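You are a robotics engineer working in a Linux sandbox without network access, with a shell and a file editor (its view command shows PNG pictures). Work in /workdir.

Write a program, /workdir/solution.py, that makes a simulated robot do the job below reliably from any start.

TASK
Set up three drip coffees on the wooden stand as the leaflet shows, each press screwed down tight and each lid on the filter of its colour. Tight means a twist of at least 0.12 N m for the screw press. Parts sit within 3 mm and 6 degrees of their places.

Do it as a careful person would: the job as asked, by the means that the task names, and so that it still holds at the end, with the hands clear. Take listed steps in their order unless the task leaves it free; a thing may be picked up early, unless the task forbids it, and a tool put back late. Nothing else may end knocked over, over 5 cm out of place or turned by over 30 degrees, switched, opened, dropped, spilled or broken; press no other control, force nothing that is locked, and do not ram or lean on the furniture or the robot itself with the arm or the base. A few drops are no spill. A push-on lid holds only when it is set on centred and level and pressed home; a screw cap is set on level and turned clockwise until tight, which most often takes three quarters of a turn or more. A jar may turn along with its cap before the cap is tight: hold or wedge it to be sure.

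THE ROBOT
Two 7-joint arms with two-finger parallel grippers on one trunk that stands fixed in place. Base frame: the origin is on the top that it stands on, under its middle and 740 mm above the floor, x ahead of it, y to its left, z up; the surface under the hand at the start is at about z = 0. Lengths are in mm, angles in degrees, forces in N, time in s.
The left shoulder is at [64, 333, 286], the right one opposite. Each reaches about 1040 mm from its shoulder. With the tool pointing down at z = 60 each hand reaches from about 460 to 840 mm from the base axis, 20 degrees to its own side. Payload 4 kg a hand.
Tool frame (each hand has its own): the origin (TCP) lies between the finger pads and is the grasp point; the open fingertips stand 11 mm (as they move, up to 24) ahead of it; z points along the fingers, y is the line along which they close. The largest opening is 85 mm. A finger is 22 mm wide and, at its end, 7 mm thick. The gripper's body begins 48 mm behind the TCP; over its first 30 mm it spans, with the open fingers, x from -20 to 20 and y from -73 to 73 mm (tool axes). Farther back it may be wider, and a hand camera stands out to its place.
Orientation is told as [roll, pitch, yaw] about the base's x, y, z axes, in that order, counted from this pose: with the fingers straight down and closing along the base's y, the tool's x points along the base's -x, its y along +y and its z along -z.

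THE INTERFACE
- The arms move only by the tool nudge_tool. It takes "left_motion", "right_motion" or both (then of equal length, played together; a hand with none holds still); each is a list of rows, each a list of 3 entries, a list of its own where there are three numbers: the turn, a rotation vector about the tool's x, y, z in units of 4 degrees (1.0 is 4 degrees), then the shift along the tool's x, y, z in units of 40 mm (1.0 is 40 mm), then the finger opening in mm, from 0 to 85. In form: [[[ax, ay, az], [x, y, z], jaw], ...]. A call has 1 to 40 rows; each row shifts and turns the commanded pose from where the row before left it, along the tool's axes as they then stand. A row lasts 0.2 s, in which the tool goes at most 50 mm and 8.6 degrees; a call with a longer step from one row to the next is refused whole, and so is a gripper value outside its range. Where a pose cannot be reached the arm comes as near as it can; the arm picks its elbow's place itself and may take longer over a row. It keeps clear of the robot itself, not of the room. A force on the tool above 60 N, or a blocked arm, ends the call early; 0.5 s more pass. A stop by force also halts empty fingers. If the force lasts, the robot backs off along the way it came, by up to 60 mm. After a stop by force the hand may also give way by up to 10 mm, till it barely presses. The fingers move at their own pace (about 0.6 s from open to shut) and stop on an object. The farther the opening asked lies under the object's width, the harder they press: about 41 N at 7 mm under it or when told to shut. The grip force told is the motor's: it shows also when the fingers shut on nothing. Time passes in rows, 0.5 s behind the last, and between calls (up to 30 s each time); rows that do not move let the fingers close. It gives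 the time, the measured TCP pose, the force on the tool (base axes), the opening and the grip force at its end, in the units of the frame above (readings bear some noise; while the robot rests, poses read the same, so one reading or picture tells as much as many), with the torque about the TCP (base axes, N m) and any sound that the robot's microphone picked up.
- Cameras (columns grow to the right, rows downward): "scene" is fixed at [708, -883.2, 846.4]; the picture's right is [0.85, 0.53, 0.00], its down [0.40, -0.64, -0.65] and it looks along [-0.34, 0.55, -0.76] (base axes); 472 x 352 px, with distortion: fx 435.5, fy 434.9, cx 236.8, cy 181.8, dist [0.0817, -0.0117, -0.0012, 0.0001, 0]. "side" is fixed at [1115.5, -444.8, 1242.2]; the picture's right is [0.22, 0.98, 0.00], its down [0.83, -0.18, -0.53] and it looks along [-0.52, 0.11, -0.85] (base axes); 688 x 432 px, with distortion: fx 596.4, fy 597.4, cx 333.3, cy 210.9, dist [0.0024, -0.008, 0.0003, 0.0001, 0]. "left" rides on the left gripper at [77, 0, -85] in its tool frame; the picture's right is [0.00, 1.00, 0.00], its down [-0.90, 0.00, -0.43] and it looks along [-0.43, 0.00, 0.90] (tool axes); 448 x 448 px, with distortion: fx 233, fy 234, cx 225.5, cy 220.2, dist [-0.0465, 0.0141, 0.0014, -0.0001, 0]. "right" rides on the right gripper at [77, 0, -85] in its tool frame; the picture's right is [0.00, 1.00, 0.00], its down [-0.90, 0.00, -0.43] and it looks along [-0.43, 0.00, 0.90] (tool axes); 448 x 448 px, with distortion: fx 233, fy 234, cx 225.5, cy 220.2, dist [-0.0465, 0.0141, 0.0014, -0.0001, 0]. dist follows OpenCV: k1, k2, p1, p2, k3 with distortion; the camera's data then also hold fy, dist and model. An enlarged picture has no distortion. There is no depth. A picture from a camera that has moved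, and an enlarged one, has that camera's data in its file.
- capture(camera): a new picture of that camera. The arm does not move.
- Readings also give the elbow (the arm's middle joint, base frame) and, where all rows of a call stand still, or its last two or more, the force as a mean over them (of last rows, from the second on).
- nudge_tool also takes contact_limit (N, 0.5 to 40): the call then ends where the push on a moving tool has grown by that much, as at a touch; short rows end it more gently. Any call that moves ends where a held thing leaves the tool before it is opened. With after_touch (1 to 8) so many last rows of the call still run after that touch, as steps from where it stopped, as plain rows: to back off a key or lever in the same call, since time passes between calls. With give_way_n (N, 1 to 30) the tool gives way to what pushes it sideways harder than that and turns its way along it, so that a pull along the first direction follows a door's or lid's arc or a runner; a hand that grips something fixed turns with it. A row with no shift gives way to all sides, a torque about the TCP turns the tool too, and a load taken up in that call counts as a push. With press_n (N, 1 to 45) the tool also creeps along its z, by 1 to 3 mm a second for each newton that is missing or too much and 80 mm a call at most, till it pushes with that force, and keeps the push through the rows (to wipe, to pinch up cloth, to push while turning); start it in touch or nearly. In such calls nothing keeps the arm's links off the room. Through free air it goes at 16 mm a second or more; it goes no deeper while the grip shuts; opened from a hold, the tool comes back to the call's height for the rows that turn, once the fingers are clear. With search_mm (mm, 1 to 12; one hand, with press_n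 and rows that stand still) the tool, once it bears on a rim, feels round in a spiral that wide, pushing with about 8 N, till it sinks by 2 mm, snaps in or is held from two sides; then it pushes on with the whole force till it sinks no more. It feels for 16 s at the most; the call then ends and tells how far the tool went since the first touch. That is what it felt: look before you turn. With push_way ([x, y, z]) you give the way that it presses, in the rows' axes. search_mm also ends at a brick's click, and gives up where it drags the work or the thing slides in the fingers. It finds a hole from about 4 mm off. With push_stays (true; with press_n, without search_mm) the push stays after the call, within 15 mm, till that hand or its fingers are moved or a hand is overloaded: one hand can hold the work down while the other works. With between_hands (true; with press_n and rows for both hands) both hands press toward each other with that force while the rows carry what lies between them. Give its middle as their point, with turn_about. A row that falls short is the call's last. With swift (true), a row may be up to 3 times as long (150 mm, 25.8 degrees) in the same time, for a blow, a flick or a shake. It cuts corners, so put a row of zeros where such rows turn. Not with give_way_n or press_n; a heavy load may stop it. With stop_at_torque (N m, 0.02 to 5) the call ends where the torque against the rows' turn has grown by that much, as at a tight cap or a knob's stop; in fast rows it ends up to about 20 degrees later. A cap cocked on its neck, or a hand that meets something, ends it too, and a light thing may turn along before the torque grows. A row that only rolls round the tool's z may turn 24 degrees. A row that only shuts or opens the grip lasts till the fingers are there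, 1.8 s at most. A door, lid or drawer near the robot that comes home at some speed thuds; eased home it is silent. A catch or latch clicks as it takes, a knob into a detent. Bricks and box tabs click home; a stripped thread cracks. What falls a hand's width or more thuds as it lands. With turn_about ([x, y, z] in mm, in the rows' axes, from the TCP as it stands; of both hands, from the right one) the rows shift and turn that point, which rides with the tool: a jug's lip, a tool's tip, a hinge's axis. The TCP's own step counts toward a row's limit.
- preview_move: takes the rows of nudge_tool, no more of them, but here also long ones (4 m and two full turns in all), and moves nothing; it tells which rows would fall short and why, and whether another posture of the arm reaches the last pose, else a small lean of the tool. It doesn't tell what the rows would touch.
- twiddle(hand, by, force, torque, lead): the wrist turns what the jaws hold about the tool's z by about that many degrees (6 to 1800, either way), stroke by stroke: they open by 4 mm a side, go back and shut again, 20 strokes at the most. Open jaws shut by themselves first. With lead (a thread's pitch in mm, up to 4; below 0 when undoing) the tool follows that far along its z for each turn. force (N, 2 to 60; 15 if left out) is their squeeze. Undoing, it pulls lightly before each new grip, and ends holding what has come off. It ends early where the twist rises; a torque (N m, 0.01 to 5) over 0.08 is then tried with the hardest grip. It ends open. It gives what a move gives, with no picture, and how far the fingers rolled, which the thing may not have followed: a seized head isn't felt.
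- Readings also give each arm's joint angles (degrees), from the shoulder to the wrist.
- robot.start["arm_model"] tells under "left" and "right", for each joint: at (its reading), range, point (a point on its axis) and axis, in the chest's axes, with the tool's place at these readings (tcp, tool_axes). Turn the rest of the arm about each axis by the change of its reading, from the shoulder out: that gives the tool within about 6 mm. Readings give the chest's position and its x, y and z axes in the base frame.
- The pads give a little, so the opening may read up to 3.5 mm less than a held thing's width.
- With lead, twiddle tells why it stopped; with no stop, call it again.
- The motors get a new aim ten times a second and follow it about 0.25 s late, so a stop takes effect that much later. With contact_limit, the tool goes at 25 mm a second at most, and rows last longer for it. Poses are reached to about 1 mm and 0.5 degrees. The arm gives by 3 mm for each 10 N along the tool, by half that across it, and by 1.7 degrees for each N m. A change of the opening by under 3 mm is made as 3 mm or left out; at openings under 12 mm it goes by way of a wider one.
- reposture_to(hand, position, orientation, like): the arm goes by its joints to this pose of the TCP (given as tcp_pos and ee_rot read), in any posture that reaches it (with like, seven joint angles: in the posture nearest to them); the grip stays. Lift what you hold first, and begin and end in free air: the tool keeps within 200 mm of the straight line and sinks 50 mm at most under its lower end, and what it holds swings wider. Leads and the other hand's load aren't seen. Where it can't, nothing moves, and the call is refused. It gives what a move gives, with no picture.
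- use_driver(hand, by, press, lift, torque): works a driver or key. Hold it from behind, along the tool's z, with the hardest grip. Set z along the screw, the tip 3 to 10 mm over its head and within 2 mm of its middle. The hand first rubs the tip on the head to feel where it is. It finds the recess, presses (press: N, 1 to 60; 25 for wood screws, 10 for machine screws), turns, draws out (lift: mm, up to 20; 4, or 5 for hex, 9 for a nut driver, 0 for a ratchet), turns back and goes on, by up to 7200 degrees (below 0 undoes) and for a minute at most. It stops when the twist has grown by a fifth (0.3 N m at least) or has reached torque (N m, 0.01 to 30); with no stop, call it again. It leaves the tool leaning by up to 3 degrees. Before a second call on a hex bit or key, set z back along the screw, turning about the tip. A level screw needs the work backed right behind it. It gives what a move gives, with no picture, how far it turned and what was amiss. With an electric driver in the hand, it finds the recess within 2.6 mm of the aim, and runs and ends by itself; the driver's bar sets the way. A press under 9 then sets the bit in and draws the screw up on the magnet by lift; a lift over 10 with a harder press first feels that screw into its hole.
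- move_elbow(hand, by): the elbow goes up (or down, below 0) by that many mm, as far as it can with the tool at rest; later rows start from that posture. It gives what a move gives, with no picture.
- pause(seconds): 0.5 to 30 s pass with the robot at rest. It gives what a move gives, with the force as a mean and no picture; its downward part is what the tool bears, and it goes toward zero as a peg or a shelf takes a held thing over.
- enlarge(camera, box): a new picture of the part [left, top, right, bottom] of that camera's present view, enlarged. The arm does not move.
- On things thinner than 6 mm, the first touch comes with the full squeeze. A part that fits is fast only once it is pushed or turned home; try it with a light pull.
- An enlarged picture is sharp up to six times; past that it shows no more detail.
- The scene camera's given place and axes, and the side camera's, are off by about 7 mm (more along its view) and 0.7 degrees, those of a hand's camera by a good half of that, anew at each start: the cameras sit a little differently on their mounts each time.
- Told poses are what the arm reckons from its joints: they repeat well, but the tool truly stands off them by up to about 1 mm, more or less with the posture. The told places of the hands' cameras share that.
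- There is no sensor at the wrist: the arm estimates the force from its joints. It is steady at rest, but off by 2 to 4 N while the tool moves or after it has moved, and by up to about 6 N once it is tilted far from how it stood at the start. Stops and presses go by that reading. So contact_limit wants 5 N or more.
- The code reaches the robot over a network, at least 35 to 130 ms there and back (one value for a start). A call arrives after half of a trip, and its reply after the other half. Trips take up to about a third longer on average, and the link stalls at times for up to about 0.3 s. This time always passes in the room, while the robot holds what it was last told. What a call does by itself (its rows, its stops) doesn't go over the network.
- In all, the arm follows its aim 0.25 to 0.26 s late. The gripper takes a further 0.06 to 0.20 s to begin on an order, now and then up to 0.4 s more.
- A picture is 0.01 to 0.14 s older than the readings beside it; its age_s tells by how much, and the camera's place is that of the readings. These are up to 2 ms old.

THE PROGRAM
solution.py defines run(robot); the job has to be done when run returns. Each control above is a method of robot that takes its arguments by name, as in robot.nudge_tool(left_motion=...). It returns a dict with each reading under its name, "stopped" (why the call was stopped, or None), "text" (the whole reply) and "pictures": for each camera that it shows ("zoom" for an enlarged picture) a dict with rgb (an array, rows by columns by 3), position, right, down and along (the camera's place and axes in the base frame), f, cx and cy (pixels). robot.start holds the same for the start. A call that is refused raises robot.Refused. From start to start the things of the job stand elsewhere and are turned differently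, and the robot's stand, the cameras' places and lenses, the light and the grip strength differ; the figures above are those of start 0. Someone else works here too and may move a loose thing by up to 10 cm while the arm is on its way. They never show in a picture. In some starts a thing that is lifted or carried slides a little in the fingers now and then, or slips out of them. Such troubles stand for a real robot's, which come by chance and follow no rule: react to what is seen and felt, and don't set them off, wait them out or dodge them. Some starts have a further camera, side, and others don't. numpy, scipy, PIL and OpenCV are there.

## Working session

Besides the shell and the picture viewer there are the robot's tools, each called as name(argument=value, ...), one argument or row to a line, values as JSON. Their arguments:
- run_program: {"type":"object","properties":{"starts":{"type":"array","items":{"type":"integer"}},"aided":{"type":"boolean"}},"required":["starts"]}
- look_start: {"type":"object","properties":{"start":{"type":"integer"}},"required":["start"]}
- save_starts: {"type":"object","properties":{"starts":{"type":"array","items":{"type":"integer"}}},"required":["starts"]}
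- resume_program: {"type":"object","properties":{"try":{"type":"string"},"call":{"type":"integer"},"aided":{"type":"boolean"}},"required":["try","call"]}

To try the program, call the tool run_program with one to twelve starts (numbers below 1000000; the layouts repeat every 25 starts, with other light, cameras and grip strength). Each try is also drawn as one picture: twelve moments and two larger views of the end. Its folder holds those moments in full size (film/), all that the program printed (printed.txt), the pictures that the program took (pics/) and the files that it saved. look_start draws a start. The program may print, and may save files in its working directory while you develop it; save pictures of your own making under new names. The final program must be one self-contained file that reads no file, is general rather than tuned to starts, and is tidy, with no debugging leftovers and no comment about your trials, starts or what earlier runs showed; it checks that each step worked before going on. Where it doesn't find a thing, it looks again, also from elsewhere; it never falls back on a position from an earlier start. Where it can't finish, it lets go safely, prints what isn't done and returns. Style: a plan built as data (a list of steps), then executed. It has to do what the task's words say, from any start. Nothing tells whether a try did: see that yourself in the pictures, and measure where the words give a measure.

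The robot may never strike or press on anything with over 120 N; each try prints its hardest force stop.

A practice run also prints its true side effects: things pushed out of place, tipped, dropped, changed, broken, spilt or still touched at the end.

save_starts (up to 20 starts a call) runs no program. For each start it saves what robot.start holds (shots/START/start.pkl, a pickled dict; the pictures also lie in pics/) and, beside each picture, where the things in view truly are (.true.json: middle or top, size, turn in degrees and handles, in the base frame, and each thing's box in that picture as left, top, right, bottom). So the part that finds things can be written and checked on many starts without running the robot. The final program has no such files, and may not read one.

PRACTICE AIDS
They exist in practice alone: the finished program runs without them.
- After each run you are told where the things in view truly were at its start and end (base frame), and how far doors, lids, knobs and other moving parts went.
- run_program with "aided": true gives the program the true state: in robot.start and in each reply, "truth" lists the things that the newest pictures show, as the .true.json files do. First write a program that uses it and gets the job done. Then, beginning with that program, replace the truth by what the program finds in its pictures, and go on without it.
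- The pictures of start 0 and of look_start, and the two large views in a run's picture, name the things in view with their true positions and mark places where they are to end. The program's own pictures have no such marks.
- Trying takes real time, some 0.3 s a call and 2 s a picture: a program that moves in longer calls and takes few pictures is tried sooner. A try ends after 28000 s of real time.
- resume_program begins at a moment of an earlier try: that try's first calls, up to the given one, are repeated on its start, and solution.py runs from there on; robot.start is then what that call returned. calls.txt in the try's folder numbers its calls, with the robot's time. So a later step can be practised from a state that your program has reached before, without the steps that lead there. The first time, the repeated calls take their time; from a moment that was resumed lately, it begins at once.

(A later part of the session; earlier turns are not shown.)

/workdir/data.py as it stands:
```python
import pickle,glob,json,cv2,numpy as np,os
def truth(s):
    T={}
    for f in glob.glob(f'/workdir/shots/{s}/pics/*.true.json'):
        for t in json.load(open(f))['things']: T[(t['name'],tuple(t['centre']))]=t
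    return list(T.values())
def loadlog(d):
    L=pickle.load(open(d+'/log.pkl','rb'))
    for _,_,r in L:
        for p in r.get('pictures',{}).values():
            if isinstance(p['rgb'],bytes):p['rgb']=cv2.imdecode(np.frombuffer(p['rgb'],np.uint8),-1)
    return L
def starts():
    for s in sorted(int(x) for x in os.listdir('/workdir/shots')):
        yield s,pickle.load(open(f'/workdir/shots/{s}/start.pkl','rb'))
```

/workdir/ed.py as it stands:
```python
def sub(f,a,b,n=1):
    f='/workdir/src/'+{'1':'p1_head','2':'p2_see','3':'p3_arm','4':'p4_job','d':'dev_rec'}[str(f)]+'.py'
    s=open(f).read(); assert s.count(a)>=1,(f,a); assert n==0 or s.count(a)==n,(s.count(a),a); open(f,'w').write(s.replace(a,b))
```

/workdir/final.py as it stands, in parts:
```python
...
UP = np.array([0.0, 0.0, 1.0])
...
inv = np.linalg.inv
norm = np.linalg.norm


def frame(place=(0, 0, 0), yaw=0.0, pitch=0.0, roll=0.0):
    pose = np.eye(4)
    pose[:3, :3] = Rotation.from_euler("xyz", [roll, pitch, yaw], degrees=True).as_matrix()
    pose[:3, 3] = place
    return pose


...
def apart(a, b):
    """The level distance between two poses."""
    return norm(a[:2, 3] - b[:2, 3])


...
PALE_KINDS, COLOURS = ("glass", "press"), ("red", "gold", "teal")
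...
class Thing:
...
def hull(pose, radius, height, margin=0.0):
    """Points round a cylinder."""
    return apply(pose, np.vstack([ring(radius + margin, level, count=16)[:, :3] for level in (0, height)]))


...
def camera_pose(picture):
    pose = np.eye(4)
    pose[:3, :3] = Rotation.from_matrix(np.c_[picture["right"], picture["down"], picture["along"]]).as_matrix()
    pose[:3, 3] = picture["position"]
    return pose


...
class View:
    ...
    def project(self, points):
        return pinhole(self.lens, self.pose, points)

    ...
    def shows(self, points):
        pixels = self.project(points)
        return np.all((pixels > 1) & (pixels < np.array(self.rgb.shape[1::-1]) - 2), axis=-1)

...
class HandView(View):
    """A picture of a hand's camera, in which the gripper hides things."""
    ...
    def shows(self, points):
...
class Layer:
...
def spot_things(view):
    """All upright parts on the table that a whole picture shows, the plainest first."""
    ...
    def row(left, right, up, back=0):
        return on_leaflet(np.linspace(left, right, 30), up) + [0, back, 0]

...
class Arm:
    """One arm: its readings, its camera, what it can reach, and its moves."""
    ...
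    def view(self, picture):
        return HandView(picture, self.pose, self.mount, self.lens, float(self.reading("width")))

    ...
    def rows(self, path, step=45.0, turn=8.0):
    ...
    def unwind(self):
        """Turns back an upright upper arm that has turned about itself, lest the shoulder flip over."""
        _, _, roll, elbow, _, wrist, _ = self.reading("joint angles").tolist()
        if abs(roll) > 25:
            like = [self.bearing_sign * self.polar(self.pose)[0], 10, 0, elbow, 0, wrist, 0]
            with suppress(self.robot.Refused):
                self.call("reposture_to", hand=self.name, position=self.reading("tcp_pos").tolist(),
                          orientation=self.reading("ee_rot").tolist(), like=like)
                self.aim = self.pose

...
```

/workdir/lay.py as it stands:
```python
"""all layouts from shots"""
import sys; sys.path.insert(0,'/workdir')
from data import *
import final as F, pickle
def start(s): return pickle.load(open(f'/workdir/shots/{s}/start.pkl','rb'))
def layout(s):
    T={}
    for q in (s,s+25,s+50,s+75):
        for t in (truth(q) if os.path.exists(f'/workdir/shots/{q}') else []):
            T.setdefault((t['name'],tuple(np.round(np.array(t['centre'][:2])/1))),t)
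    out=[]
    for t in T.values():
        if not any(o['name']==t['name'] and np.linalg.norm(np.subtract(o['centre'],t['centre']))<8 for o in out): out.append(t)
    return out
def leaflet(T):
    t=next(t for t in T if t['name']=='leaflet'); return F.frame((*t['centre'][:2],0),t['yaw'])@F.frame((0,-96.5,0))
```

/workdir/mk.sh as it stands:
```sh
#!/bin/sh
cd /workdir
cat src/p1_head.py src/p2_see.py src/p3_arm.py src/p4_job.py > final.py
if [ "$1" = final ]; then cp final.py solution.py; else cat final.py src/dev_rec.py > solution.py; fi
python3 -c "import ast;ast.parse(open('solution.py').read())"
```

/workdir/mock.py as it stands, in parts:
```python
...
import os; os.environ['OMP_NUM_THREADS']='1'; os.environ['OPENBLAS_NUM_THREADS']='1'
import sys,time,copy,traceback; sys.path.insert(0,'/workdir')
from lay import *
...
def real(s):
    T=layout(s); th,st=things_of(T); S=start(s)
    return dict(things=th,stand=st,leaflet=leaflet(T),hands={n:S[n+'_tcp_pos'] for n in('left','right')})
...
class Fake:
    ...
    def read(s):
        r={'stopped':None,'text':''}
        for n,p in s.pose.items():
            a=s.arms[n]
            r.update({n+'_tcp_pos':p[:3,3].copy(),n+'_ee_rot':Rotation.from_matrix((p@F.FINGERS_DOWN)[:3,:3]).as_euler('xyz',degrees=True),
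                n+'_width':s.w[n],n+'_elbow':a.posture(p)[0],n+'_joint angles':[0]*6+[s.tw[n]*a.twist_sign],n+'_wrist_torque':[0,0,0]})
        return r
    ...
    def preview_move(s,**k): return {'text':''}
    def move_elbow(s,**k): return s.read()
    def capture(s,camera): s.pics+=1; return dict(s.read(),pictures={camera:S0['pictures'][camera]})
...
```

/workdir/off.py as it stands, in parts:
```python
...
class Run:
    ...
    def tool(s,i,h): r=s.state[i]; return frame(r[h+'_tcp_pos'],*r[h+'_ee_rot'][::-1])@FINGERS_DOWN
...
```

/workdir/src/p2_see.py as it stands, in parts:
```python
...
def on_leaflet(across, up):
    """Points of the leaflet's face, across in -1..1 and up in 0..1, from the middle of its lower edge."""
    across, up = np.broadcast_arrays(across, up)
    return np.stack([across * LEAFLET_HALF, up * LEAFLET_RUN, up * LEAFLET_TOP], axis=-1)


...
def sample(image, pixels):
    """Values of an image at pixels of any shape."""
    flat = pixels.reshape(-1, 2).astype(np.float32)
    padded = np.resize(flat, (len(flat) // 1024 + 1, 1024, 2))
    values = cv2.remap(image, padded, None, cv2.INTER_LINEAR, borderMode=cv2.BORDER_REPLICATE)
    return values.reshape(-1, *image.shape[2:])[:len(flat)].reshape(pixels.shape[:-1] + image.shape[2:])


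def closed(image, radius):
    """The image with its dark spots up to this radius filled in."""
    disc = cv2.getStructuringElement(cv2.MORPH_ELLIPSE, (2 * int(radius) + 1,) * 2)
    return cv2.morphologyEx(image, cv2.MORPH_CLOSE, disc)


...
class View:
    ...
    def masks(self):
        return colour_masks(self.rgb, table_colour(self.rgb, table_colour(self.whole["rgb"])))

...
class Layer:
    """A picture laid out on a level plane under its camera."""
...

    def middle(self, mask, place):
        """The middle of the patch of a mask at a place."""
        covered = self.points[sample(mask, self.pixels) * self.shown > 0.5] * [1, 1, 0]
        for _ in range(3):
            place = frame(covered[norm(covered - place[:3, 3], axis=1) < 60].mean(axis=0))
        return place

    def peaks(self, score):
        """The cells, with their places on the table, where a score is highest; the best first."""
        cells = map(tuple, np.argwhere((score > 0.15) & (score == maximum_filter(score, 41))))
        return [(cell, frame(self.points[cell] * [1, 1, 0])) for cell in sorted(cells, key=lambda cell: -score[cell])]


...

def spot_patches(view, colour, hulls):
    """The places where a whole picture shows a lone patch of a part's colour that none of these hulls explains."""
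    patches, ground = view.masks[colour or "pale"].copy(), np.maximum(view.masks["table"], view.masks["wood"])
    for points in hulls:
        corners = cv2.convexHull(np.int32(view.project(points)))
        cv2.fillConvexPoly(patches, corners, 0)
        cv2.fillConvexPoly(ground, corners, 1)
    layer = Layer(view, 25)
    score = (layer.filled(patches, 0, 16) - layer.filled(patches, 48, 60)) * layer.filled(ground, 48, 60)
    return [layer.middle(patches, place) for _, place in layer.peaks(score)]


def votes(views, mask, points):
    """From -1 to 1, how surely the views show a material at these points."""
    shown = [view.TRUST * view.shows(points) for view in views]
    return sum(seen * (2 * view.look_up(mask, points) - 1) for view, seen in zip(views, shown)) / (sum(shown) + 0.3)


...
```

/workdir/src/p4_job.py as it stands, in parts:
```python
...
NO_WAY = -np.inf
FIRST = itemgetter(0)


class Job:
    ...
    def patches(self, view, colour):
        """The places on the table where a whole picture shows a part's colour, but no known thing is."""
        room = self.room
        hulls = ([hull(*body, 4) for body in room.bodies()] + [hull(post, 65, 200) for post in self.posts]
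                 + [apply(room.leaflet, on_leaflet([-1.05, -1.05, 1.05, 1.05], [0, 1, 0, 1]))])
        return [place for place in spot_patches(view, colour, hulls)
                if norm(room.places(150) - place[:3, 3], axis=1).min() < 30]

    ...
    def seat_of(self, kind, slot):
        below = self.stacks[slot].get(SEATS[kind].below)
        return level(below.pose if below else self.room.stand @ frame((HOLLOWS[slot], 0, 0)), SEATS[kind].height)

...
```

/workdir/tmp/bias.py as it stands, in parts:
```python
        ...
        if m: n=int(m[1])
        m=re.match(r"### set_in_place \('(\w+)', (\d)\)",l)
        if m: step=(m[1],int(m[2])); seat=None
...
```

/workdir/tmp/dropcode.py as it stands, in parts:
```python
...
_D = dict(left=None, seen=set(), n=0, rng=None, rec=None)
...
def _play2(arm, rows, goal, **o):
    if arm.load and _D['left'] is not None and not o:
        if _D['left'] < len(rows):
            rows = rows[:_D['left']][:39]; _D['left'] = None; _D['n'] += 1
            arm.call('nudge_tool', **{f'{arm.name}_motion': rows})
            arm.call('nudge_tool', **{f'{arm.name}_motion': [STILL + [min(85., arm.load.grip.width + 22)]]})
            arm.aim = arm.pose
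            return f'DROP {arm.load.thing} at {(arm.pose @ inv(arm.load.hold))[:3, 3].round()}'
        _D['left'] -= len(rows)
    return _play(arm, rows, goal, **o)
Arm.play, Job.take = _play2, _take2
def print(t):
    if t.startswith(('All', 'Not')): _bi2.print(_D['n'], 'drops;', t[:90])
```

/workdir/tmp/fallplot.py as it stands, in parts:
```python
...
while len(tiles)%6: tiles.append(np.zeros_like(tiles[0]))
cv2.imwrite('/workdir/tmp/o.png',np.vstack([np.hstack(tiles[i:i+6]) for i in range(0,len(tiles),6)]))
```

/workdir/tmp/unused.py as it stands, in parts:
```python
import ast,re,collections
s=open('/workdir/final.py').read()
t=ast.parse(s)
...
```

```bash
cd /workdir && cat > tmp/patch.py <<'E'
"""offline: patches that the search would follow in the failed searches of batch 044"""
import sys; sys.path.insert(0,'/workdir')
from mock import *
import glob,json,cv2,re,os
def views(run,lo,hi):
    out=[]
    for f in sorted(glob.glob(f'/workdir/runs/{run}/pics/*.json'),key=lambda f:int(os.path.basename(f).split('_')[0])):
        n,c=os.path.basename(f)[:-5].split('_')
        if c in('left','right') and int(n)>0: out.append((int(n),c,f))
    return out
def load(job,c,f):
    p=json.load(open(f)); p['rgb']=cv2.imread(f[:-4]+'png')[...,::-1]; a=job.arms[c]
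    return F.HandView(p,F.camera_pose(p)@inv(a.mount),a.mount,p,85.)
tiles=[]
for s,kind,colour,after in((251,'glass','','## shove'),(255,'glass','','DROP glass'),(256,'glass','','DROP glass'),(258,'glass','','DROP glass'),(254,'filter','red','DROP red filter'),(254,'lid','teal','DROP teal lid')):
    run=f'044_start{s}'; W=real(s%25); job=F.Job(Fake(W)); R=job.room; R.leaflet,R.stand=W['leaflet'],W['stand']
    L=open(f'/workdir/runs/{run}/lines.txt').read().split('\n'); k=max(i for i,l in enumerate(L) if after in l)
    ncap=sum(1 for l in L[:k] if re.match(r'\d+ capture',l)); V=views(run,0,0)[ncap:ncap+14]
    job.stacks=[{} for _ in range(3)]
    nplaced=sum(1 for _ in set(re.findall(r"set_in_place \('(\w+)', (\d)\)",'\n'.join(L[:k]))))-1
    order=list(dict.fromkeys(re.findall(r"set_in_place \('(\w+)', (\d)\)",'\n'.join(L[:k]))))[:-1]
    for kk,i in order:
        if s==254 and i=='0' and kk!='glass': continue
        t=F.Thing(kk,'' if kk in F.PALE_KINDS else F.COLOURS[int(i)],job.seat_of(kk,int(i)),True); job.stacks[int(i)][kk]=t; R.things.append(t)
    class A:
        spotted=[]
    for n,c,f in V:
        v=load(job,c,f)
        for t in F.spot_things(v):
            for w in W['things']:
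                if F.apart(w.pose,t.pose)<16 and w not in R.things: R.things.append(w)
    ex=[]
    for n,c,f in V:
        v=load(job,c,f)
        for p in job.patches(v,colour):
            if all(F.apart(p,o[0])>30 for o in ex):
                ex.append((p,n)); u=v.project(p[:3,3]+25*UP); im=cv2.getRectSubPix(np.ascontiguousarray(v.rgb[...,::-1]),(110,110),tuple(map(float,u)))
                cv2.circle(im,(55,55),3,(255,0,255),1); cv2.putText(im,f'{s} v{[x[0] for x in V].index(n)} {p[0,3]:.0f},{p[1,3]:.0f}',(1,10),0,0.33,(0,0,255)); tiles.append(im)
    print(s,kind,len(R.things),'patches',len(ex))
while len(tiles)%10: tiles.append(np.zeros_like(tiles[0]))
cv2.imwrite('/workdir/tmp/o.png',np.vstack([np.hstack(tiles[i:i+10]) for i in range(0,len(tiles),10)]))
E
python3 tmp/patch.py
```

```text
251 glass 10 patches 24
255 glass 9 patches 34
256 glass 11 patches 41
258 glass 11 patches 21
254 filter 11 patches 1
254 lid 10 patches 1
```

View /workdir/tmp/o.png

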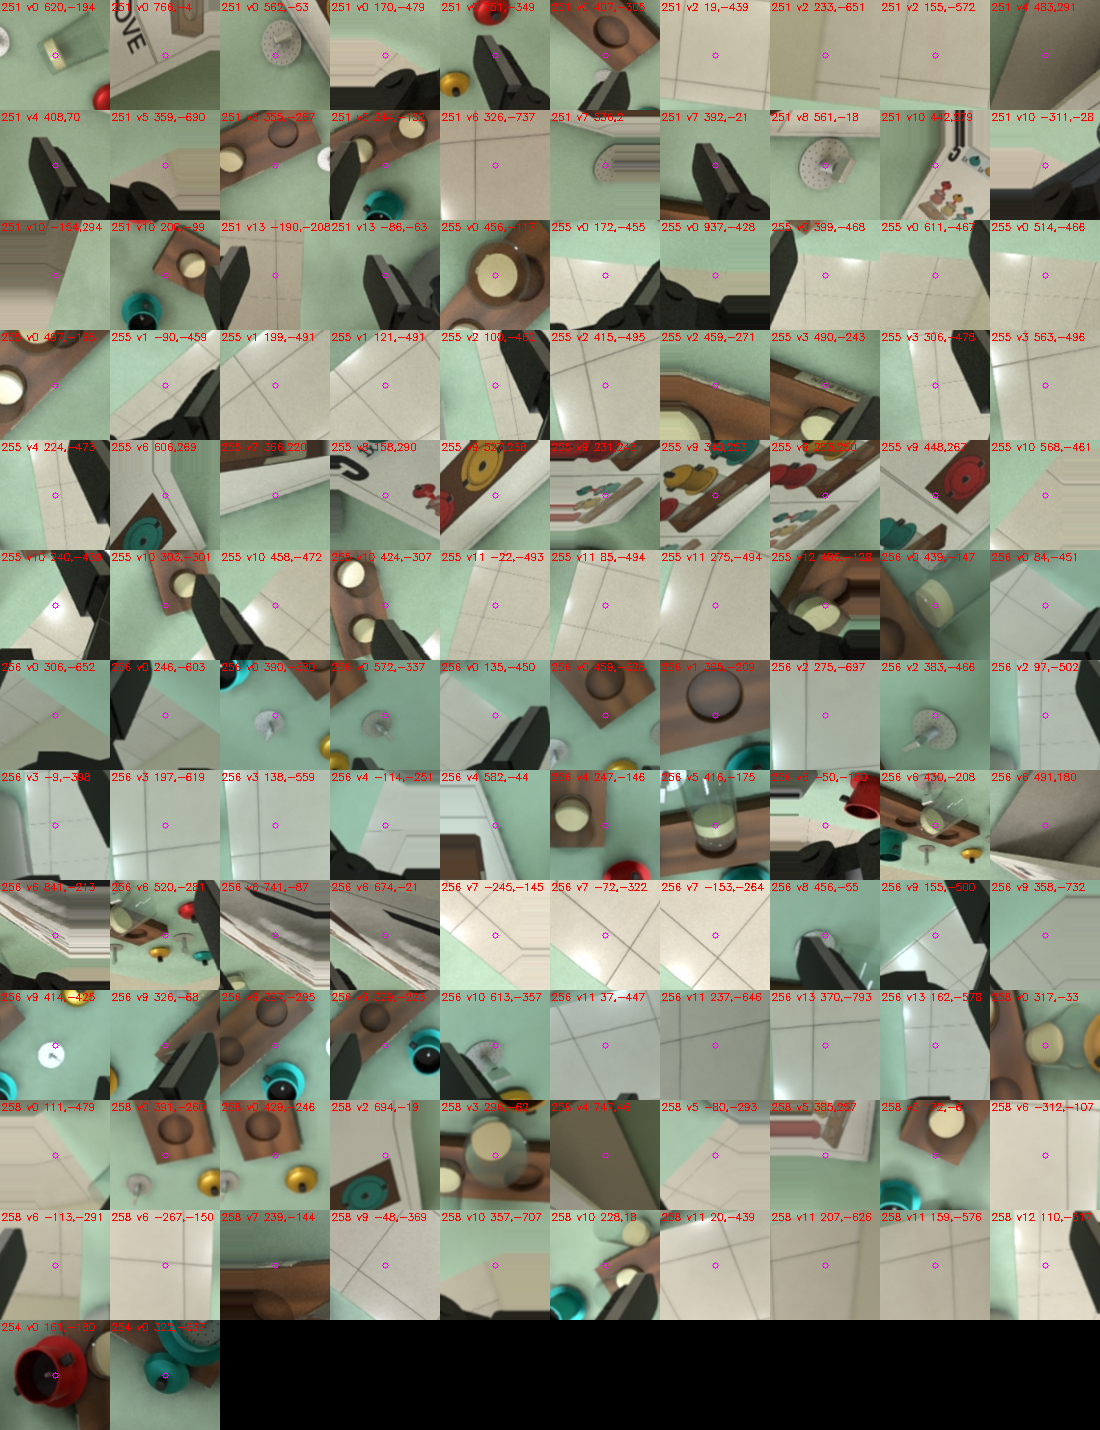

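```bash
cd /workdir && python3 - <<'E'
from ed import sub
s=open('src/p2_see.py').read()
a=s.index('def spot_patches('); b=s.index('def votes(')
s=s[:a]+'''def spot_patches(view, colour, hulls):
    """The places where a whole picture shows a lone patch of a part's colour outside these hulls; the largest first."""
    layer, strange, patches = Layer(view, 25), view.masks[colour or "pale"].copy(), []
    for points in hulls:
        cv2.fillConvexPoly(strange, cv2.convexHull(np.int32(view.project(points))), 0)
    covered = 1 - closed(np.uint8(closed(sample(strange, layer.pixels), 1) < 0.5), 2)       # without thin edges
    ground = sample(np.maximum(view.masks["table"], view.masks["wood"]), layer.pixels)
    count, labels, boxes, _ = cv2.connectedComponentsWithStats(np.uint8(closed(covered, 6) * layer.shown))
    for k in range(1, count):
        if boxes[k, 4] > 60 and boxes[k, 2:4].max() < 62:
            border = cv2.dilate(np.uint8(labels == k), np.ones((13, 13))) > (labels == k)
            if layer.shown[border].mean() > 0.9 and ground[border].mean() > 0.35:
                patches.append((boxes[k, 4], frame(layer.points[labels == k].mean(axis=0) * [1, 1, 0])))
    return [place for _, place in sorted(patches, key=FIRST, reverse=True)]


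'''+s[b:]
a=s.index('    def middle(self, mask, place):'); b=s.index('    def peaks(self, score):')
s=s[:a]+s[b:]
open('src/p2_see.py','w').write(s)
sub(4,'FIRST = itemgetter(0)\n','')
sub(1,'norm = np.linalg.norm\n','norm = np.linalg.norm\nFIRST = itemgetter(0)\n')
sub(4,"on_leaflet([-1.05, -1.05, 1.05, 1.05], [0, 1, 0, 1])","on_leaflet([-1.1, -1.1, 1.1, 1.1], [0, 1.1, 0, 1.1])")
E
./mk.sh final; python3 tmp/patch.py
```

```text
251 glass 10 patches 3
255 glass 9 patches 3
256 glass 11 patches 2
258 glass 11 patches 2
254 filter 11 patches 1
254 lid 10 patches 1
```

View /workdir/tmp/o.png

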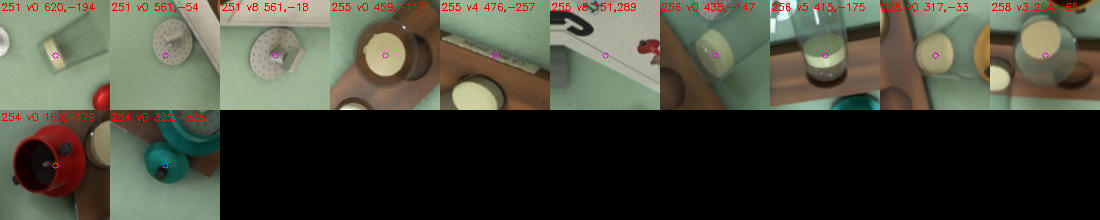

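```bash
cd /workdir && cat > tmp/patch2.py <<'E'
import sys,glob,re,os; sys.path.insert(0,'/workdir')
from data import loadlog
import final as F, numpy as np, cv2
from collections import Counter
C=Counter(); tiles=[]
for d in sorted(glob.glob('runs/0[34]*')):
    if not os.path.exists(d+'/log.pkl') or os.path.getsize(d+'/log.pkl')>3e8 or not os.path.exists(d+'/lines.txt'): continue
    ev=[]; cap=None
    for l in open(d+'/lines.txt'):
        m=re.match(r'(\d+) capture',l)
        if m: cap=int(m[1])
        m=re.match(r'  # find_fallen (\w+) at \[[^\]]*\] \[([-\d.]+),([-\d.]+),',l)
        if m and cap: ev.append((cap,m[1],float(m[2]),float(m[3])))
    if not ev: continue
    L=loadlog(d)
    class R: start=L[0][2]
    for cap,kind,x,y in ev:
        n,k,r=L[cap]; a=F.Arm(R,k['camera'],dict(R.start)); a.readings.update(r); v=a.view(r['pictures'][k['camera']])
        P=[p for c in (('',) if kind in F.PALE_KINDS else F.COLOURS) for p in F.spot_patches(v,c,[])]
        dist=min([np.hypot(p[0,3]-x,p[1,3]-y) for p in P]+[99]); C[kind,dist<42]+=1
        if dist>=42:
            im=cv2.getRectSubPix(np.ascontiguousarray(v.rgb[...,::-1]),(110,110),tuple(map(float,v.project(np.array([x,y,25.]))))); cv2.putText(im,f'{d[5:8]} {d[14:]} {cap} {dist:.0f}',(1,10),0,0.33,(0,0,255)); tiles.append(im)
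print(sorted(C.items()))
if tiles:
    while len(tiles)%10: tiles.append(np.zeros_like(tiles[0]))
    cv2.imwrite('/workdir/tmp/o.png',np.vstack([np.hstack(tiles[i:i+10]) for i in range(0,len(tiles),10)]))
E
python3 tmp/patch2.py
```

```text
[(('filter', False), 12), (('glass', False), 6), (('lid', False), 3), (('press', False), 48), (('press', np.True_), 1)]
```

View /workdir/tmp/o.png

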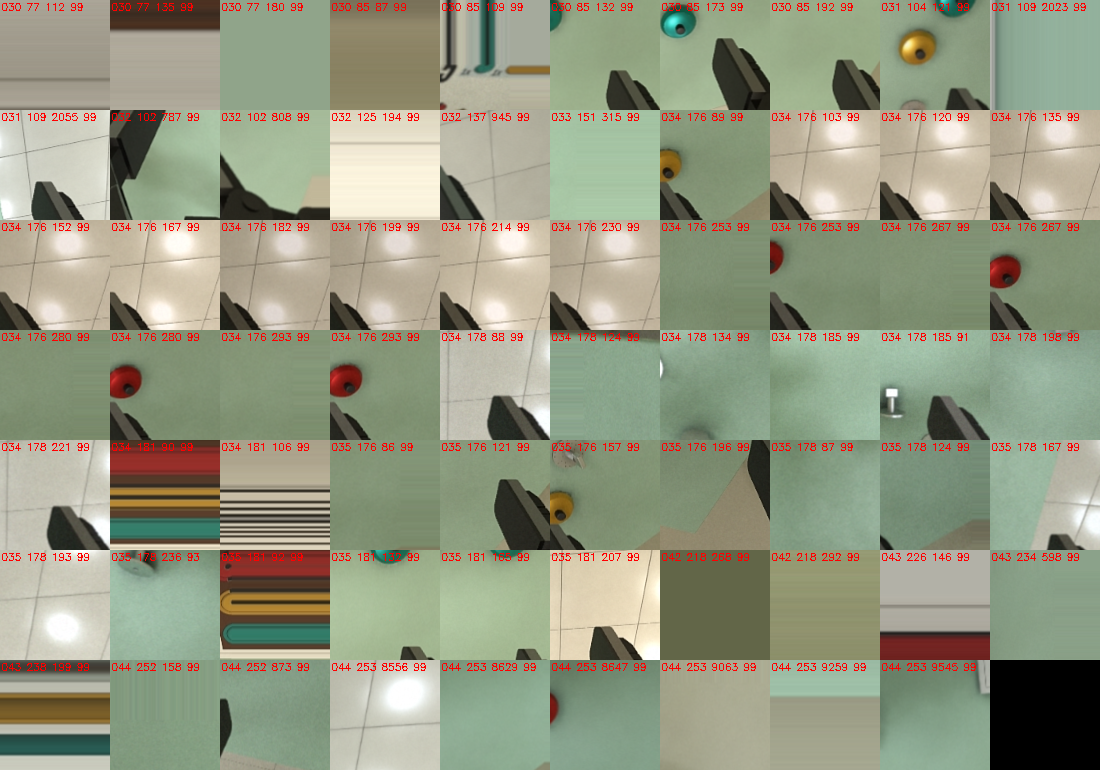

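```bash
cd /workdir && sed -i "s/a.readings.update(r); v=a.view(r\['pictures'\]\[k\['camera'\]\])/p=r['pictures'][k['camera']]; v=F.HandView(p,F.camera_pose(p)@F.inv(a.mount),a.mount,p,85.)/" tmp/patch2.py && python3 tmp/patch2.py
```

```text
[(('filter', False), 1), (('filter', np.True_), 11), (('glass', False), 3), (('glass', np.True_), 3), (('lid', False), 1), (('lid', np.True_), 2), (('press', False), 29), (('press', np.True_), 20)]
```

View /workdir/tmp/o.png

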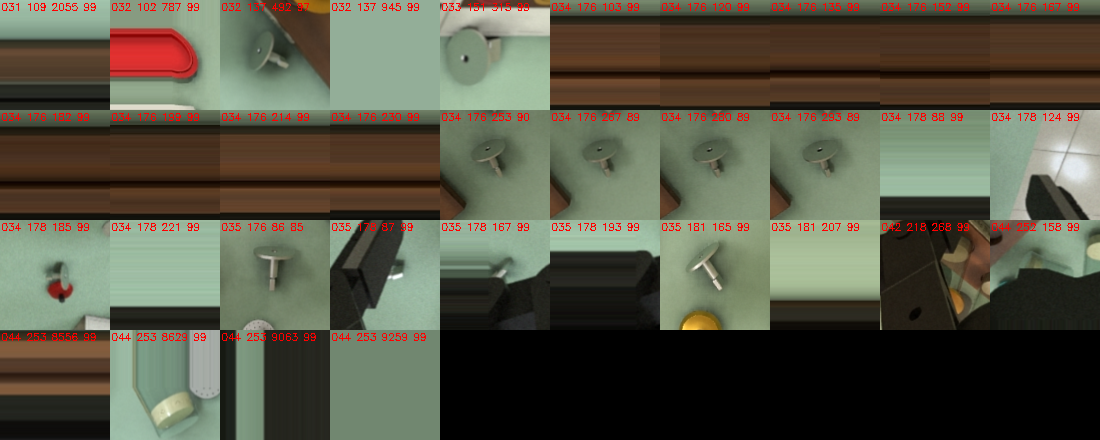

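```bash
cd /workdir && cat > tmp/patch3.py <<'E'
import sys,glob,re,os,pickle; sys.path.insert(0,'/workdir')
from data import loadlog
import final as F, numpy as np, cv2
if not os.path.exists('tmp/fallen_views.pkl'):
  out=[]
  for d in sorted(glob.glob('runs/0[34]*')):
    if not os.path.exists(d+'/log.pkl') or os.path.getsize(d+'/log.pkl')>3e8 or not os.path.exists(d+'/lines.txt'): continue
    ev=[]; caps=[]
    for l in open(d+'/lines.txt'):
        if l.startswith('### ') or l.startswith('## '): caps=[]
        m=re.match(r'(\d+) capture',l)
        if m: caps.append(int(m[1]))
        m=re.match(r'  # find_fallen (\w+) at \[[^\]]*\] \[([-\d.]+),([-\d.]+),',l)
        if m: ev+=[(c,m[1],float(m[2]),float(m[3])) for c in caps[-3:]]
    if not ev: continue
    L=loadlog(d)
    class R: start=L[0][2]
    for cap,kind,x,y in ev:
        n,k,r=L[cap]; a=F.Arm(R,k['camera'],dict(R.start)); p=r['pictures'][k['camera']]; v=F.HandView(p,F.camera_pose(p)@F.inv(a.mount),a.mount,p,85.)
        if v.shows(F.hull(F.frame((x,y,0)),50,30)).all(): out.append((d,cap,kind,x,y,v))
  pickle.dump(out,open('tmp/fallen_views.pkl','wb'))
V=pickle.load(open('tmp/fallen_views.pkl','rb')); print(len(V),sum(v[2]=='press' for v in V))
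src=open('final.py').read(); a=src.index('def spot_patches('); b=src.index('def votes(')
for thin,area in((2,60),(2,25),(1,60),(1,40),(1,25),(1,15)):
    exec(src[a:b].replace('< 0.5), 2)',f'< 0.5), {thin})').replace('> 60 and',f'> {area} and'),F.__dict__)
    miss=[]; n=0
    for d,cap,kind,x,y,v in V:
        P=[p for c in (('',) if kind in F.PALE_KINDS else F.COLOURS) for p in F.spot_patches(v,c,[])]; n+=len(P)
        if min([np.hypot(p[0,3]-x,p[1,3]-y) for p in P]+[99])>42: miss.append(f'{d[14:]}/{cap}{kind[0]}')
    print(thin,area,'patches',n,'missed',miss)
E
python3 tmp/patch3.py
```

```text
65 46
2 60 patches 153 missed ['137/492p', '137/928p', '151/315p', '176/116p', '176/131p', '176/148p', '176/163p', '176/178p', '176/195p', '176/210p', '176/253p', '176/267p', '176/280p', '176/293p', '178/80p', '176/86p', '178/163p', '181/165p', '181/202p', '253/9057p']
2 25 patches 179 missed ['151/315p']
1 60 patches 183 missed ['151/315p']
1 40 patches 191 missed ['151/315p']
1 25 patches 221 missed ['151/315p']
1 15 patches 265 missed ['151/315p']
```

```bash
cd /workdir && python3 - <<'E'
from ed import sub
sub(2,'if boxes[k, 4] > 60 and','if boxes[k, 4] > 22 and')
E
./mk.sh final; python3 tmp/patch.py; python3 - <<'E'
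s=open('/workdir/mock.py').read()
if 'reposture_to' not in s:
    s=s.replace("    def move_elbow(s,**k)","    def reposture_to(s,**k): return s.read()\n    def move_elbow(s,**k)")
    open('/workdir/mock.py','w').write(s)
E
time python3 tmp/fall.py $(cat tmp/hard.txt) | head -1; python3 mock.py real 0 25 | awk '{print $2}' | sort | uniq -c
```

```text
251 glass 10 patches 3
255 glass 9 patches 3
256 glass 11 patches 2
258 glass 11 patches 2
254 filter 11 patches 1
254 lid 10 patches 1
Counter({'nograsp-shove': 25, 'nograsp-stuck': 2, 'nomove-stuck': 1, 'nomove-shove': 1})
     25 ok
real	1m14.332s
user	2m24.136s
sys	0m0.103s
```

View /workdir/tmp/o.png

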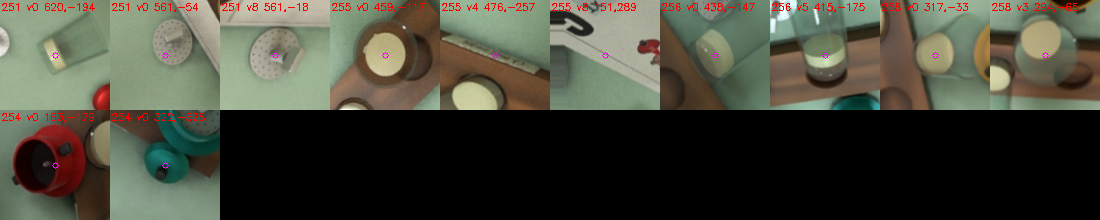

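```bash
cd /workdir && python3 - <<'E'
s=open('tmp/dropcode.py').read()
s=s.replace("rows = rows[:_D['left']][:39]","rows = rows[:max(_D['left'],1)][:39]")
s=s[:s.index('def print(t):')]+'''class _Stop(BaseException): pass
_last = []
def print(t):
    _last.append(t)
    if t.startswith(('All', 'Not')): _bi2.print(_D['n'], 'drops;', t[:90])
    elif len(_last) > 1 and 'no loose' in t and _last[-2] == t or len(_last) > 9 and len({x.split(':')[0] for x in _last[-10:]}) == 1:
        _bi2.print(_D['n'], 'drops; STUCK', t[:90]); raise _Stop
_run0 = run
def run(robot):
    global PLAN
    skip = ('press', 'lid')[_zl.crc32(robot.start['pictures']['left']['rgb'].tobytes()) % 2]
    PLAN = [s for s in PLAN if not s[0].startswith(('screw', 'set ' + skip))]
    try: _run0(robot)
    except _Stop: pass
'''
open('tmp/dropcode.py','w').write(s)
E
cat > mkdrop.sh <<'E'
#!/bin/sh
# practice-only drop test; needs tmp/dropcode.py so that it can never stand in as the final program
cd /workdir; ./mk.sh final
(cat final.py; echo; echo "exec(open('/workdir/tmp/dropcode.py').read())"; cat src/dev_rec.py) > solution.py
E
chmod +x mkdrop.sh; ./mkdrop.sh; sed -n 22,27p src/dev_rec.py | cut -c1-100; cat > tr.sh <<'E'
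#!/bin/sh
# tr.sh RUN...: troubles in short
for r in "$@"; do echo -n "== $r"; awk '$1+0>0{n=$1+0} /### TROUBLE|## shove|## stand_up/{print n, $0}' runs/$r/lines.txt | sed 's/### TROUBLE//; s/the \(left\|right\) arm was stopped://; s/\(stand_up [a-z ]*\).*/\1/; s/ yaw.*//; s/stopped in row.*left the tool.*/SLIP/; s/ the / /g; s/## //' | cut -c1-64 | awk '{k=$0; sub(/^[0-9]+ /,"",k); if(k==p){c++}else{if(c)printf " x%d",c+1; c=0; printf "; %s",$0} p=k} END{if(c)printf " x%d",c+1; print ""}' | tr -s ' '; done
E
chmod +x tr.sh
```

```text
    def save(s):
        for _,_,r in s.log:
            r['pictures']={k:dict(p,rgb=cv2.imencode('.png',p['rgb'])[1].tobytes()) for k,p in r.get
        _pk.dump(s.log,open('log.pkl','wb'))
_run=run
def _pose(p): return f"[{p[0,3]:.1f},{p[1,3]:.1f},{p[2,3]:.1f}] yaw {yaw_of(p):.0f} tilt {tilt_of(p)
```

run_program(
  starts=[251,254,255,256,257,258],
  aided=true,
)

```text
start 251: the program ran to its end; ended at 688 s after 360 calls; force stops 0; side effects: none; picture: runs/045_start251/film.png
truly, at the start (base frame, mm): coffee stand middle [339.0, -184.0, 11.0], turned -46.0 degrees; milk glass middle [346.0, -4.0, 43.0], turned 64.0 degrees; red drip filter middle [200.0, 47.0, 30.0], turned 115.0 degrees; red filter lid middle [737.0, -272.0, 17.0], turned 58.0 degrees; milk glass middle [430.0, -109.0, 43.0], turned -96.0 degrees; gold drip filter middle [173.0, 199.0, 30.0], turned -45.0 degrees; gold filter lid middle [704.0, -452.0, 17.0], turned 154.0 degrees; milk glass middle [413.0, 73.0, 43.0], turned 139.0 degrees; teal drip filter middle [130.0, -178.0, 30.0], turned -118.0 degrees; teal filter lid middle [469.0, -472.0, 17.0], turned -106.0 degrees; screw press middle [527.0, -187.0, 23.0],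 turned -49.0 degrees; screw press middle [393.0, -381.0, 23.0], turned 142.0 degrees; screw press middle [541.0, -77.0, 23.0], turned 62.0 degrees; leaflet middle [589.0, 130.0, 133.0], turned -47.0 degrees
truly, at the end (base frame, mm): coffee stand middle [292.0, -236.0, 11.0], turned -27.0 degrees; milk glass middle [346.0, -4.0, 43.0], turned 64.0 degrees; red drip filter middle [200.0, 47.0, 30.0], turned 115.0 degrees; red filter lid middle [737.0, -272.0, 17.0], turned 58.0 degrees; milk glass middle [200.0, -208.0, 52.0], turned -121.0 degrees; gold drip filter middle [173.0, 199.0, 30.0], turned -45.0 degrees; gold filter lid middle [704.0, -452.0, 17.0], turned 154.0 degrees; milk glass middle [413.0, 73.0, 43.0], turned 139.0 degrees; teal drip filter middle [94.0, -243.0, 30.0], turned -111.0 degrees; teal filter lid middle [469.0, -472.0, 17.0], turned -106.0 degrees; screw press middle [527.0, -187.0, 23.0], turned -49.0 degrees; screw press middle [393.0, -381.0, 23.0], turned 142.0 degrees; screw press middle [541.0, -77.0, 23.0], turned 62.0 degrees; leaflet middle [589.0, 130.0, 133.0], turned -47.0 degrees
1 drops; STUCK set glass 1 in place: the glass lies askew

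start 254: the program ran to its end; ended at 677 s after 395 calls; force stops 0; side effects: none; picture: runs/045_start254/film.png
truly, at the start (base frame, mm): coffee stand middle [289.0, -206.0, 11.0], turned -45.0 degrees; milk glass middle [45.0, -159.0, 43.0], turned 86.0 degrees; red drip filter middle [126.0, -5.0, 30.0], turned 46.0 degrees; red filter lid middle [593.0, -199.0, 17.0], turned -91.0 degrees; milk glass middle [494.0, -342.0, 43.0], turned -12.0 degrees; gold drip filter middle [395.0, -80.0, 30.0], turned -66.0 degrees; gold filter lid middle [491.0, -481.0, 17.0], turned -126.0 degrees; milk glass middle [243.0, -347.0, 43.0], turned 41.0 degrees; teal drip filter middle [300.0, 93.0, 30.0], turned -61.0 degrees; teal filter lid middle [562.0, -406.0, 17.0], turned -45.0 degrees; screw press middle [468.0, -621.0, 23.0], turned -127.0 degrees; screw press middle [290.0, -461.0, 23.0], turned -50.0 degrees; screw press middle [669.0, -421.0, 23.0], turned 171.0 degrees; leaflet middle [636.0, 0.0, 133.0], turned -45.0 degrees
truly, at the end (base frame, mm): coffee stand middle [233.0, -321.0, 11.0], turned -64.0 degrees; milk glass middle [102.0, -74.0, 30.0], turned 73.0 degrees; red drip filter middle [87.0, 35.0, 30.0], turned 56.0 degrees; red filter lid middle [593.0, -199.0, 17.0], turned -91.0 degrees; milk glass middle [181.0, -217.0, 53.0], turned 26.0 degrees; gold drip filter middle [395.0, -80.0, 30.0], turned -66.0 degrees; gold filter lid middle [491.0, -481.0, 17.0], turned -126.0 degrees; milk glass middle [213.0, -341.0, 56.0], turned 17.0 degrees; teal drip filter middle [300.0, 93.0, 30.0], turned -61.0 degrees; teal filter lid middle [562.0, -406.0, 17.0], turned -45.0 degrees; screw press middle [468.0,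 -621.0, 23.0], turned -127.0 degrees; screw press middle [307.0, -507.0, 23.0], turned -46.0 degrees; screw press middle [669.0, -421.0, 23.0], turned 171.0 degrees
2 drops; STUCK set glass 2 in place: the glass is not where it was

start 255: the program ran to its end; ended at 1298 s after 767 calls; force stops 0; side effects: none; picture: runs/045_start255/film.png
truly, at the start (base frame, mm): coffee stand middle [428.0, -214.0, 11.0], turned 53.0 degrees; milk glass middle [262.0, 21.0, 43.0], turned 165.0 degrees; red drip filter middle [125.0, -7.0, 30.0], turned -79.0 degrees; red filter lid middle [639.0, -222.0, 17.0], turned 111.0 degrees; milk glass middle [376.0, 16.0, 43.0], turned 27.0 degrees; gold drip filter middle [80.0, 181.0, 30.0], turned -125.0 degrees; gold filter lid middle [722.0, -92.0, 17.0], turned 48.0 degrees; milk glass middle [627.0, 145.0, 43.0], turned 87.0 degrees; teal drip filter middle [169.0, -181.0, 30.0], turned 25.0 degrees; teal filter lid middle [621.0, 20.0, 17.0], turned -63.0 degrees; screw press middle [781.0, 21.0, 23.0], turned -12.0 degrees; screw press middle [487.0, 82.0, 23.0], turned 135.0 degrees; screw press middle [749.0, 197.0, 23.0], turned 22.0 degrees; leaflet middle [395.0, 311.0, 133.0], turned 0.0 degrees
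truly, at the end (base frame, mm): coffee stand middle [429.0, -214.0, 11.0], turned 53.0 degrees; milk glass middle [359.0, -307.0, 53.0], turned 28.0 degrees; red drip filter middle [359.0, -307.0, 119.0], turned -106.0 degrees; red filter lid middle [639.0, -222.0, 17.0], turned 111.0 degrees; milk glass middle [429.0, -213.0, 53.0], turned -121.0 degrees; gold drip filter middle [-78.0, 237.0, 37.0], turned 153.0 degrees; gold filter lid middle [722.0, -92.0, 17.0], turned 48.0 degrees; milk glass middle [496.0, -122.0, 53.0], turned 125.0 degrees; teal drip filter middle [169.0, -178.0, 30.0], turned 22.0 degrees; teal filter lid middle [589.0, -48.0, 17.0], turned -75.0 degrees; screw press middle [782.0, 20.0, 23.0], turned -13.0 degrees; screw press middle [487.0, 82.0, 23.0], turned 135.0 degrees; screw press middle [749.0, 197.0, 23.0], turned 22.0 degrees
5 drops; STUCK set filter 2 in place: no loose filter is to be seen

start 256: the program ran to its end; ended at 531 s after 290 calls; force stops 0; side effects: drip glass2 is still touched; picture: runs/045_start256/film.png
truly, at the start (base frame, mm): coffee stand middle [372.0, -203.0, 11.0], turned -47.0 degrees; milk glass middle [210.0, -217.0, 43.0], turned -174.0 degrees; red drip filter middle [130.0, -82.0, 30.0], turned 126.0 degrees; red filter lid middle [582.0, -217.0, 17.0], turned 43.0 degrees; milk glass middle [735.0, -299.0, 43.0], turned -95.0 degrees; gold drip filter middle [226.0, 105.0, 30.0], turned 23.0 degrees; gold filter lid middle [507.0, -464.0, 17.0], turned -163.0 degrees; milk glass middle [493.0, -14.0, 43.0], turned 45.0 degrees; teal drip filter middle [302.0, -308.0, 30.0], turned 49.0 degrees; teal filter lid middle [642.0, -519.0, 17.0], turned -98.0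 degrees; screw press middle [379.0, -420.0, 23.0], turned 63.0 degrees; screw press middle [572.0, -376.0, 23.0], turned 137.0 degrees; screw press middle [431.0, -91.0, 23.0], turned -156.0 degrees; leaflet middle [631.0, 71.0, 133.0], turned -46.0 degrees
truly, at the end (base frame, mm): coffee stand middle [482.0, -178.0, 11.0], turned -32.0 degrees; milk glass middle [483.0, -176.0, 53.0], turned 174.0 degrees; red drip filter middle [68.0, -133.0, 30.0], turned 127.0 degrees; red filter lid middle [621.0, -166.0, 17.0], turned 45.0 degrees; milk glass middle [288.0, -225.0, 163.0], turned -87.0 degrees; gold drip filter middle [226.0, 105.0, 30.0], turned 23.0 degrees; gold filter lid middle [507.0, -464.0, 17.0], turned -163.0 degrees; milk glass middle [384.0, -116.0, 53.0], turned 76.0 degrees; teal drip filter middle [302.0, -308.0, 30.0], turned 49.0 degrees; teal filter lid middle [642.0, -519.0, 17.0], turned -98.0 degrees; screw press middle [379.0, -420.0, 23.0], turned 63.0 degrees; screw press middle [572.0, -376.0, 23.0], turned 137.0 degrees; screw press middle [448.0, -65.0, 23.0], turned -140.0 degrees
2 drops; STUCK set glass 2 in place: the hollow is not where it was

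start 257: the program ran to its end; ended at 1151 s after 698 calls; force stops 0; side effects: none; picture: runs/045_start257/film.png
truly, at the start (base frame, mm): coffee stand middle [358.0, -193.0, 11.0], turned -48.0 degrees; milk glass middle [328.0, 28.0, 43.0], turned 6.0 degrees; red drip filter middle [110.0, 119.0, 30.0], turned 119.0 degrees; red filter lid middle [587.0, -246.0, 17.0], turned -148.0 degrees; milk glass middle [398.0, -57.0, 43.0], turned 165.0 degrees; gold drip filter middle [275.0, 217.0, 30.0], turned 47.0 degrees; gold filter lid middle [212.0, -407.0, 17.0], turned 180.0 degrees; milk glass middle [499.0, -160.0, 43.0], turned -23.0 degrees; teal drip filter middle [142.0, -180.0, 30.0], turned 27.0 degrees; teal filter lid middle [746.0, -285.0, 17.0], turned 50.0 degrees; screw press middle [651.0, -470.0, 23.0], turned -3.0 degrees; screw press middle [553.0, -437.0, 23.0], turned 112.0 degrees; screw press middle [680.0, -345.0, 23.0], turned 121.0 degrees; leaflet middle [621.0, 85.0, 133.0], turned -42.0 degrees
truly, at the end (base frame, mm): coffee stand middle [381.0, -165.0, 11.0], turned -57.0 degrees; milk glass middle [444.0, -262.0, 53.0], turned 46.0 degrees; red drip filter middle [320.0, -69.0, 119.0], turned -61.0 degrees; red filter lid middle [587.0, -246.0, 17.0], turned -148.0 degrees; milk glass middle [320.0, -69.0, 53.0], turned -155.0 degrees; gold drip filter middle [381.0, -165.0, 119.0], turned 60.0 degrees; gold filter lid middle [212.0, -407.0, 17.0], turned 180.0 degrees; milk glass middle [382.0, -165.0, 53.0], turned -39.0 degrees; teal drip filter middle [290.0, -173.0, 41.0], turned 69.0 degrees; teal filter lid middle [746.0, -285.0, 17.0], turned 50.0 degrees; screw press middle [651.0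, -470.0, 23.0], turned -3.0 degrees; screw press middle [553.0, -437.0, 23.0], turned 112.0 degrees; screw press middle [680.0, -345.0, 23.0], turned 121.0 degrees; leaflet middle [621.0, 85.0, 133.0], turned -42.0 degrees
5 drops; STUCK set filter 3 in place: no loose filter is to be seen

start 258: the program ran to its end; ended at 1155 s after 705 calls; force stops 0; side effects: drip cup1 was dropped, not set down; drip cup2 was dropped, not set down; drip glass2 was dropped, not set down; drip cup3 was dropped, not set down; picture: runs/045_start258/film.png
truly, at the start (base frame, mm): coffee stand middle [302.0, -123.0, 11.0], turned -45.0 degrees; milk glass middle [285.0, 71.0, 43.0], turned -42.0 degrees; red drip filter middle [161.0, 196.0, 30.0], turned 33.0 degrees; red filter lid middle [485.0, -486.0, 17.0], turned -130.0 degrees; milk glass middle [130.0, -193.0, 43.0], turned -37.0 degrees; gold drip filter middle [395.0, 19.0, 30.0], turned -108.0 degrees; gold filter lid middle [509.0, -277.0, 17.0], turned -130.0 degrees; milk glass middle [241.0, -433.0, 43.0], turned -126.0 degrees; teal drip filter middle [106.0, 86.0, 30.0], turned -132.0 degrees; teal filter lid middle [613.0, -227.0, 17.0], turned -165.0 degrees; screw press middle [271.0, -340.0, 23.0], turned -49.0 degrees; screw press middle [386.0, -360.0, 23.0], turned -74.0 degrees; screw press middle [765.0, -266.0, 23.0], turned -139.0 degrees; leaflet middle [577.0, 141.0, 133.0], turned -43.0 degrees
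truly, at the end (base frame, mm): coffee stand middle [302.0, -124.0, 11.0], turned -45.0 degrees; milk glass middle [221.0, -42.0, 53.0], turned -26.0 degrees; red drip filter middle [221.0, -42.0, 119.0], turned 105.0 degrees; red filter lid middle [485.0, -486.0, 17.0], turned -130.0 degrees; milk glass middle [383.0, -205.0, 53.0], turned -9.0 degrees; gold drip filter middle [303.0, -124.0, 119.0], turned 135.0 degrees; gold filter lid middle [509.0, -277.0, 17.0], turned -130.0 degrees; milk glass middle [303.0, -124.0, 53.0], turned -66.0 degrees; teal drip filter middle [384.0, -205.0, 119.0], turned 149.0 degrees; teal filter lid middle [606.0, -269.0, 17.0], turned -157.0 degrees; screw press middle [221.0, -42.0, 139.0], turned -60.0 degrees; screw press middle [303.0, -124.0, 139.0], turned -105.0 degrees; screw press middle [384.0, -205.0, 139.0], turned 15.0 degrees
8 drops; All three coffees are set up.
```

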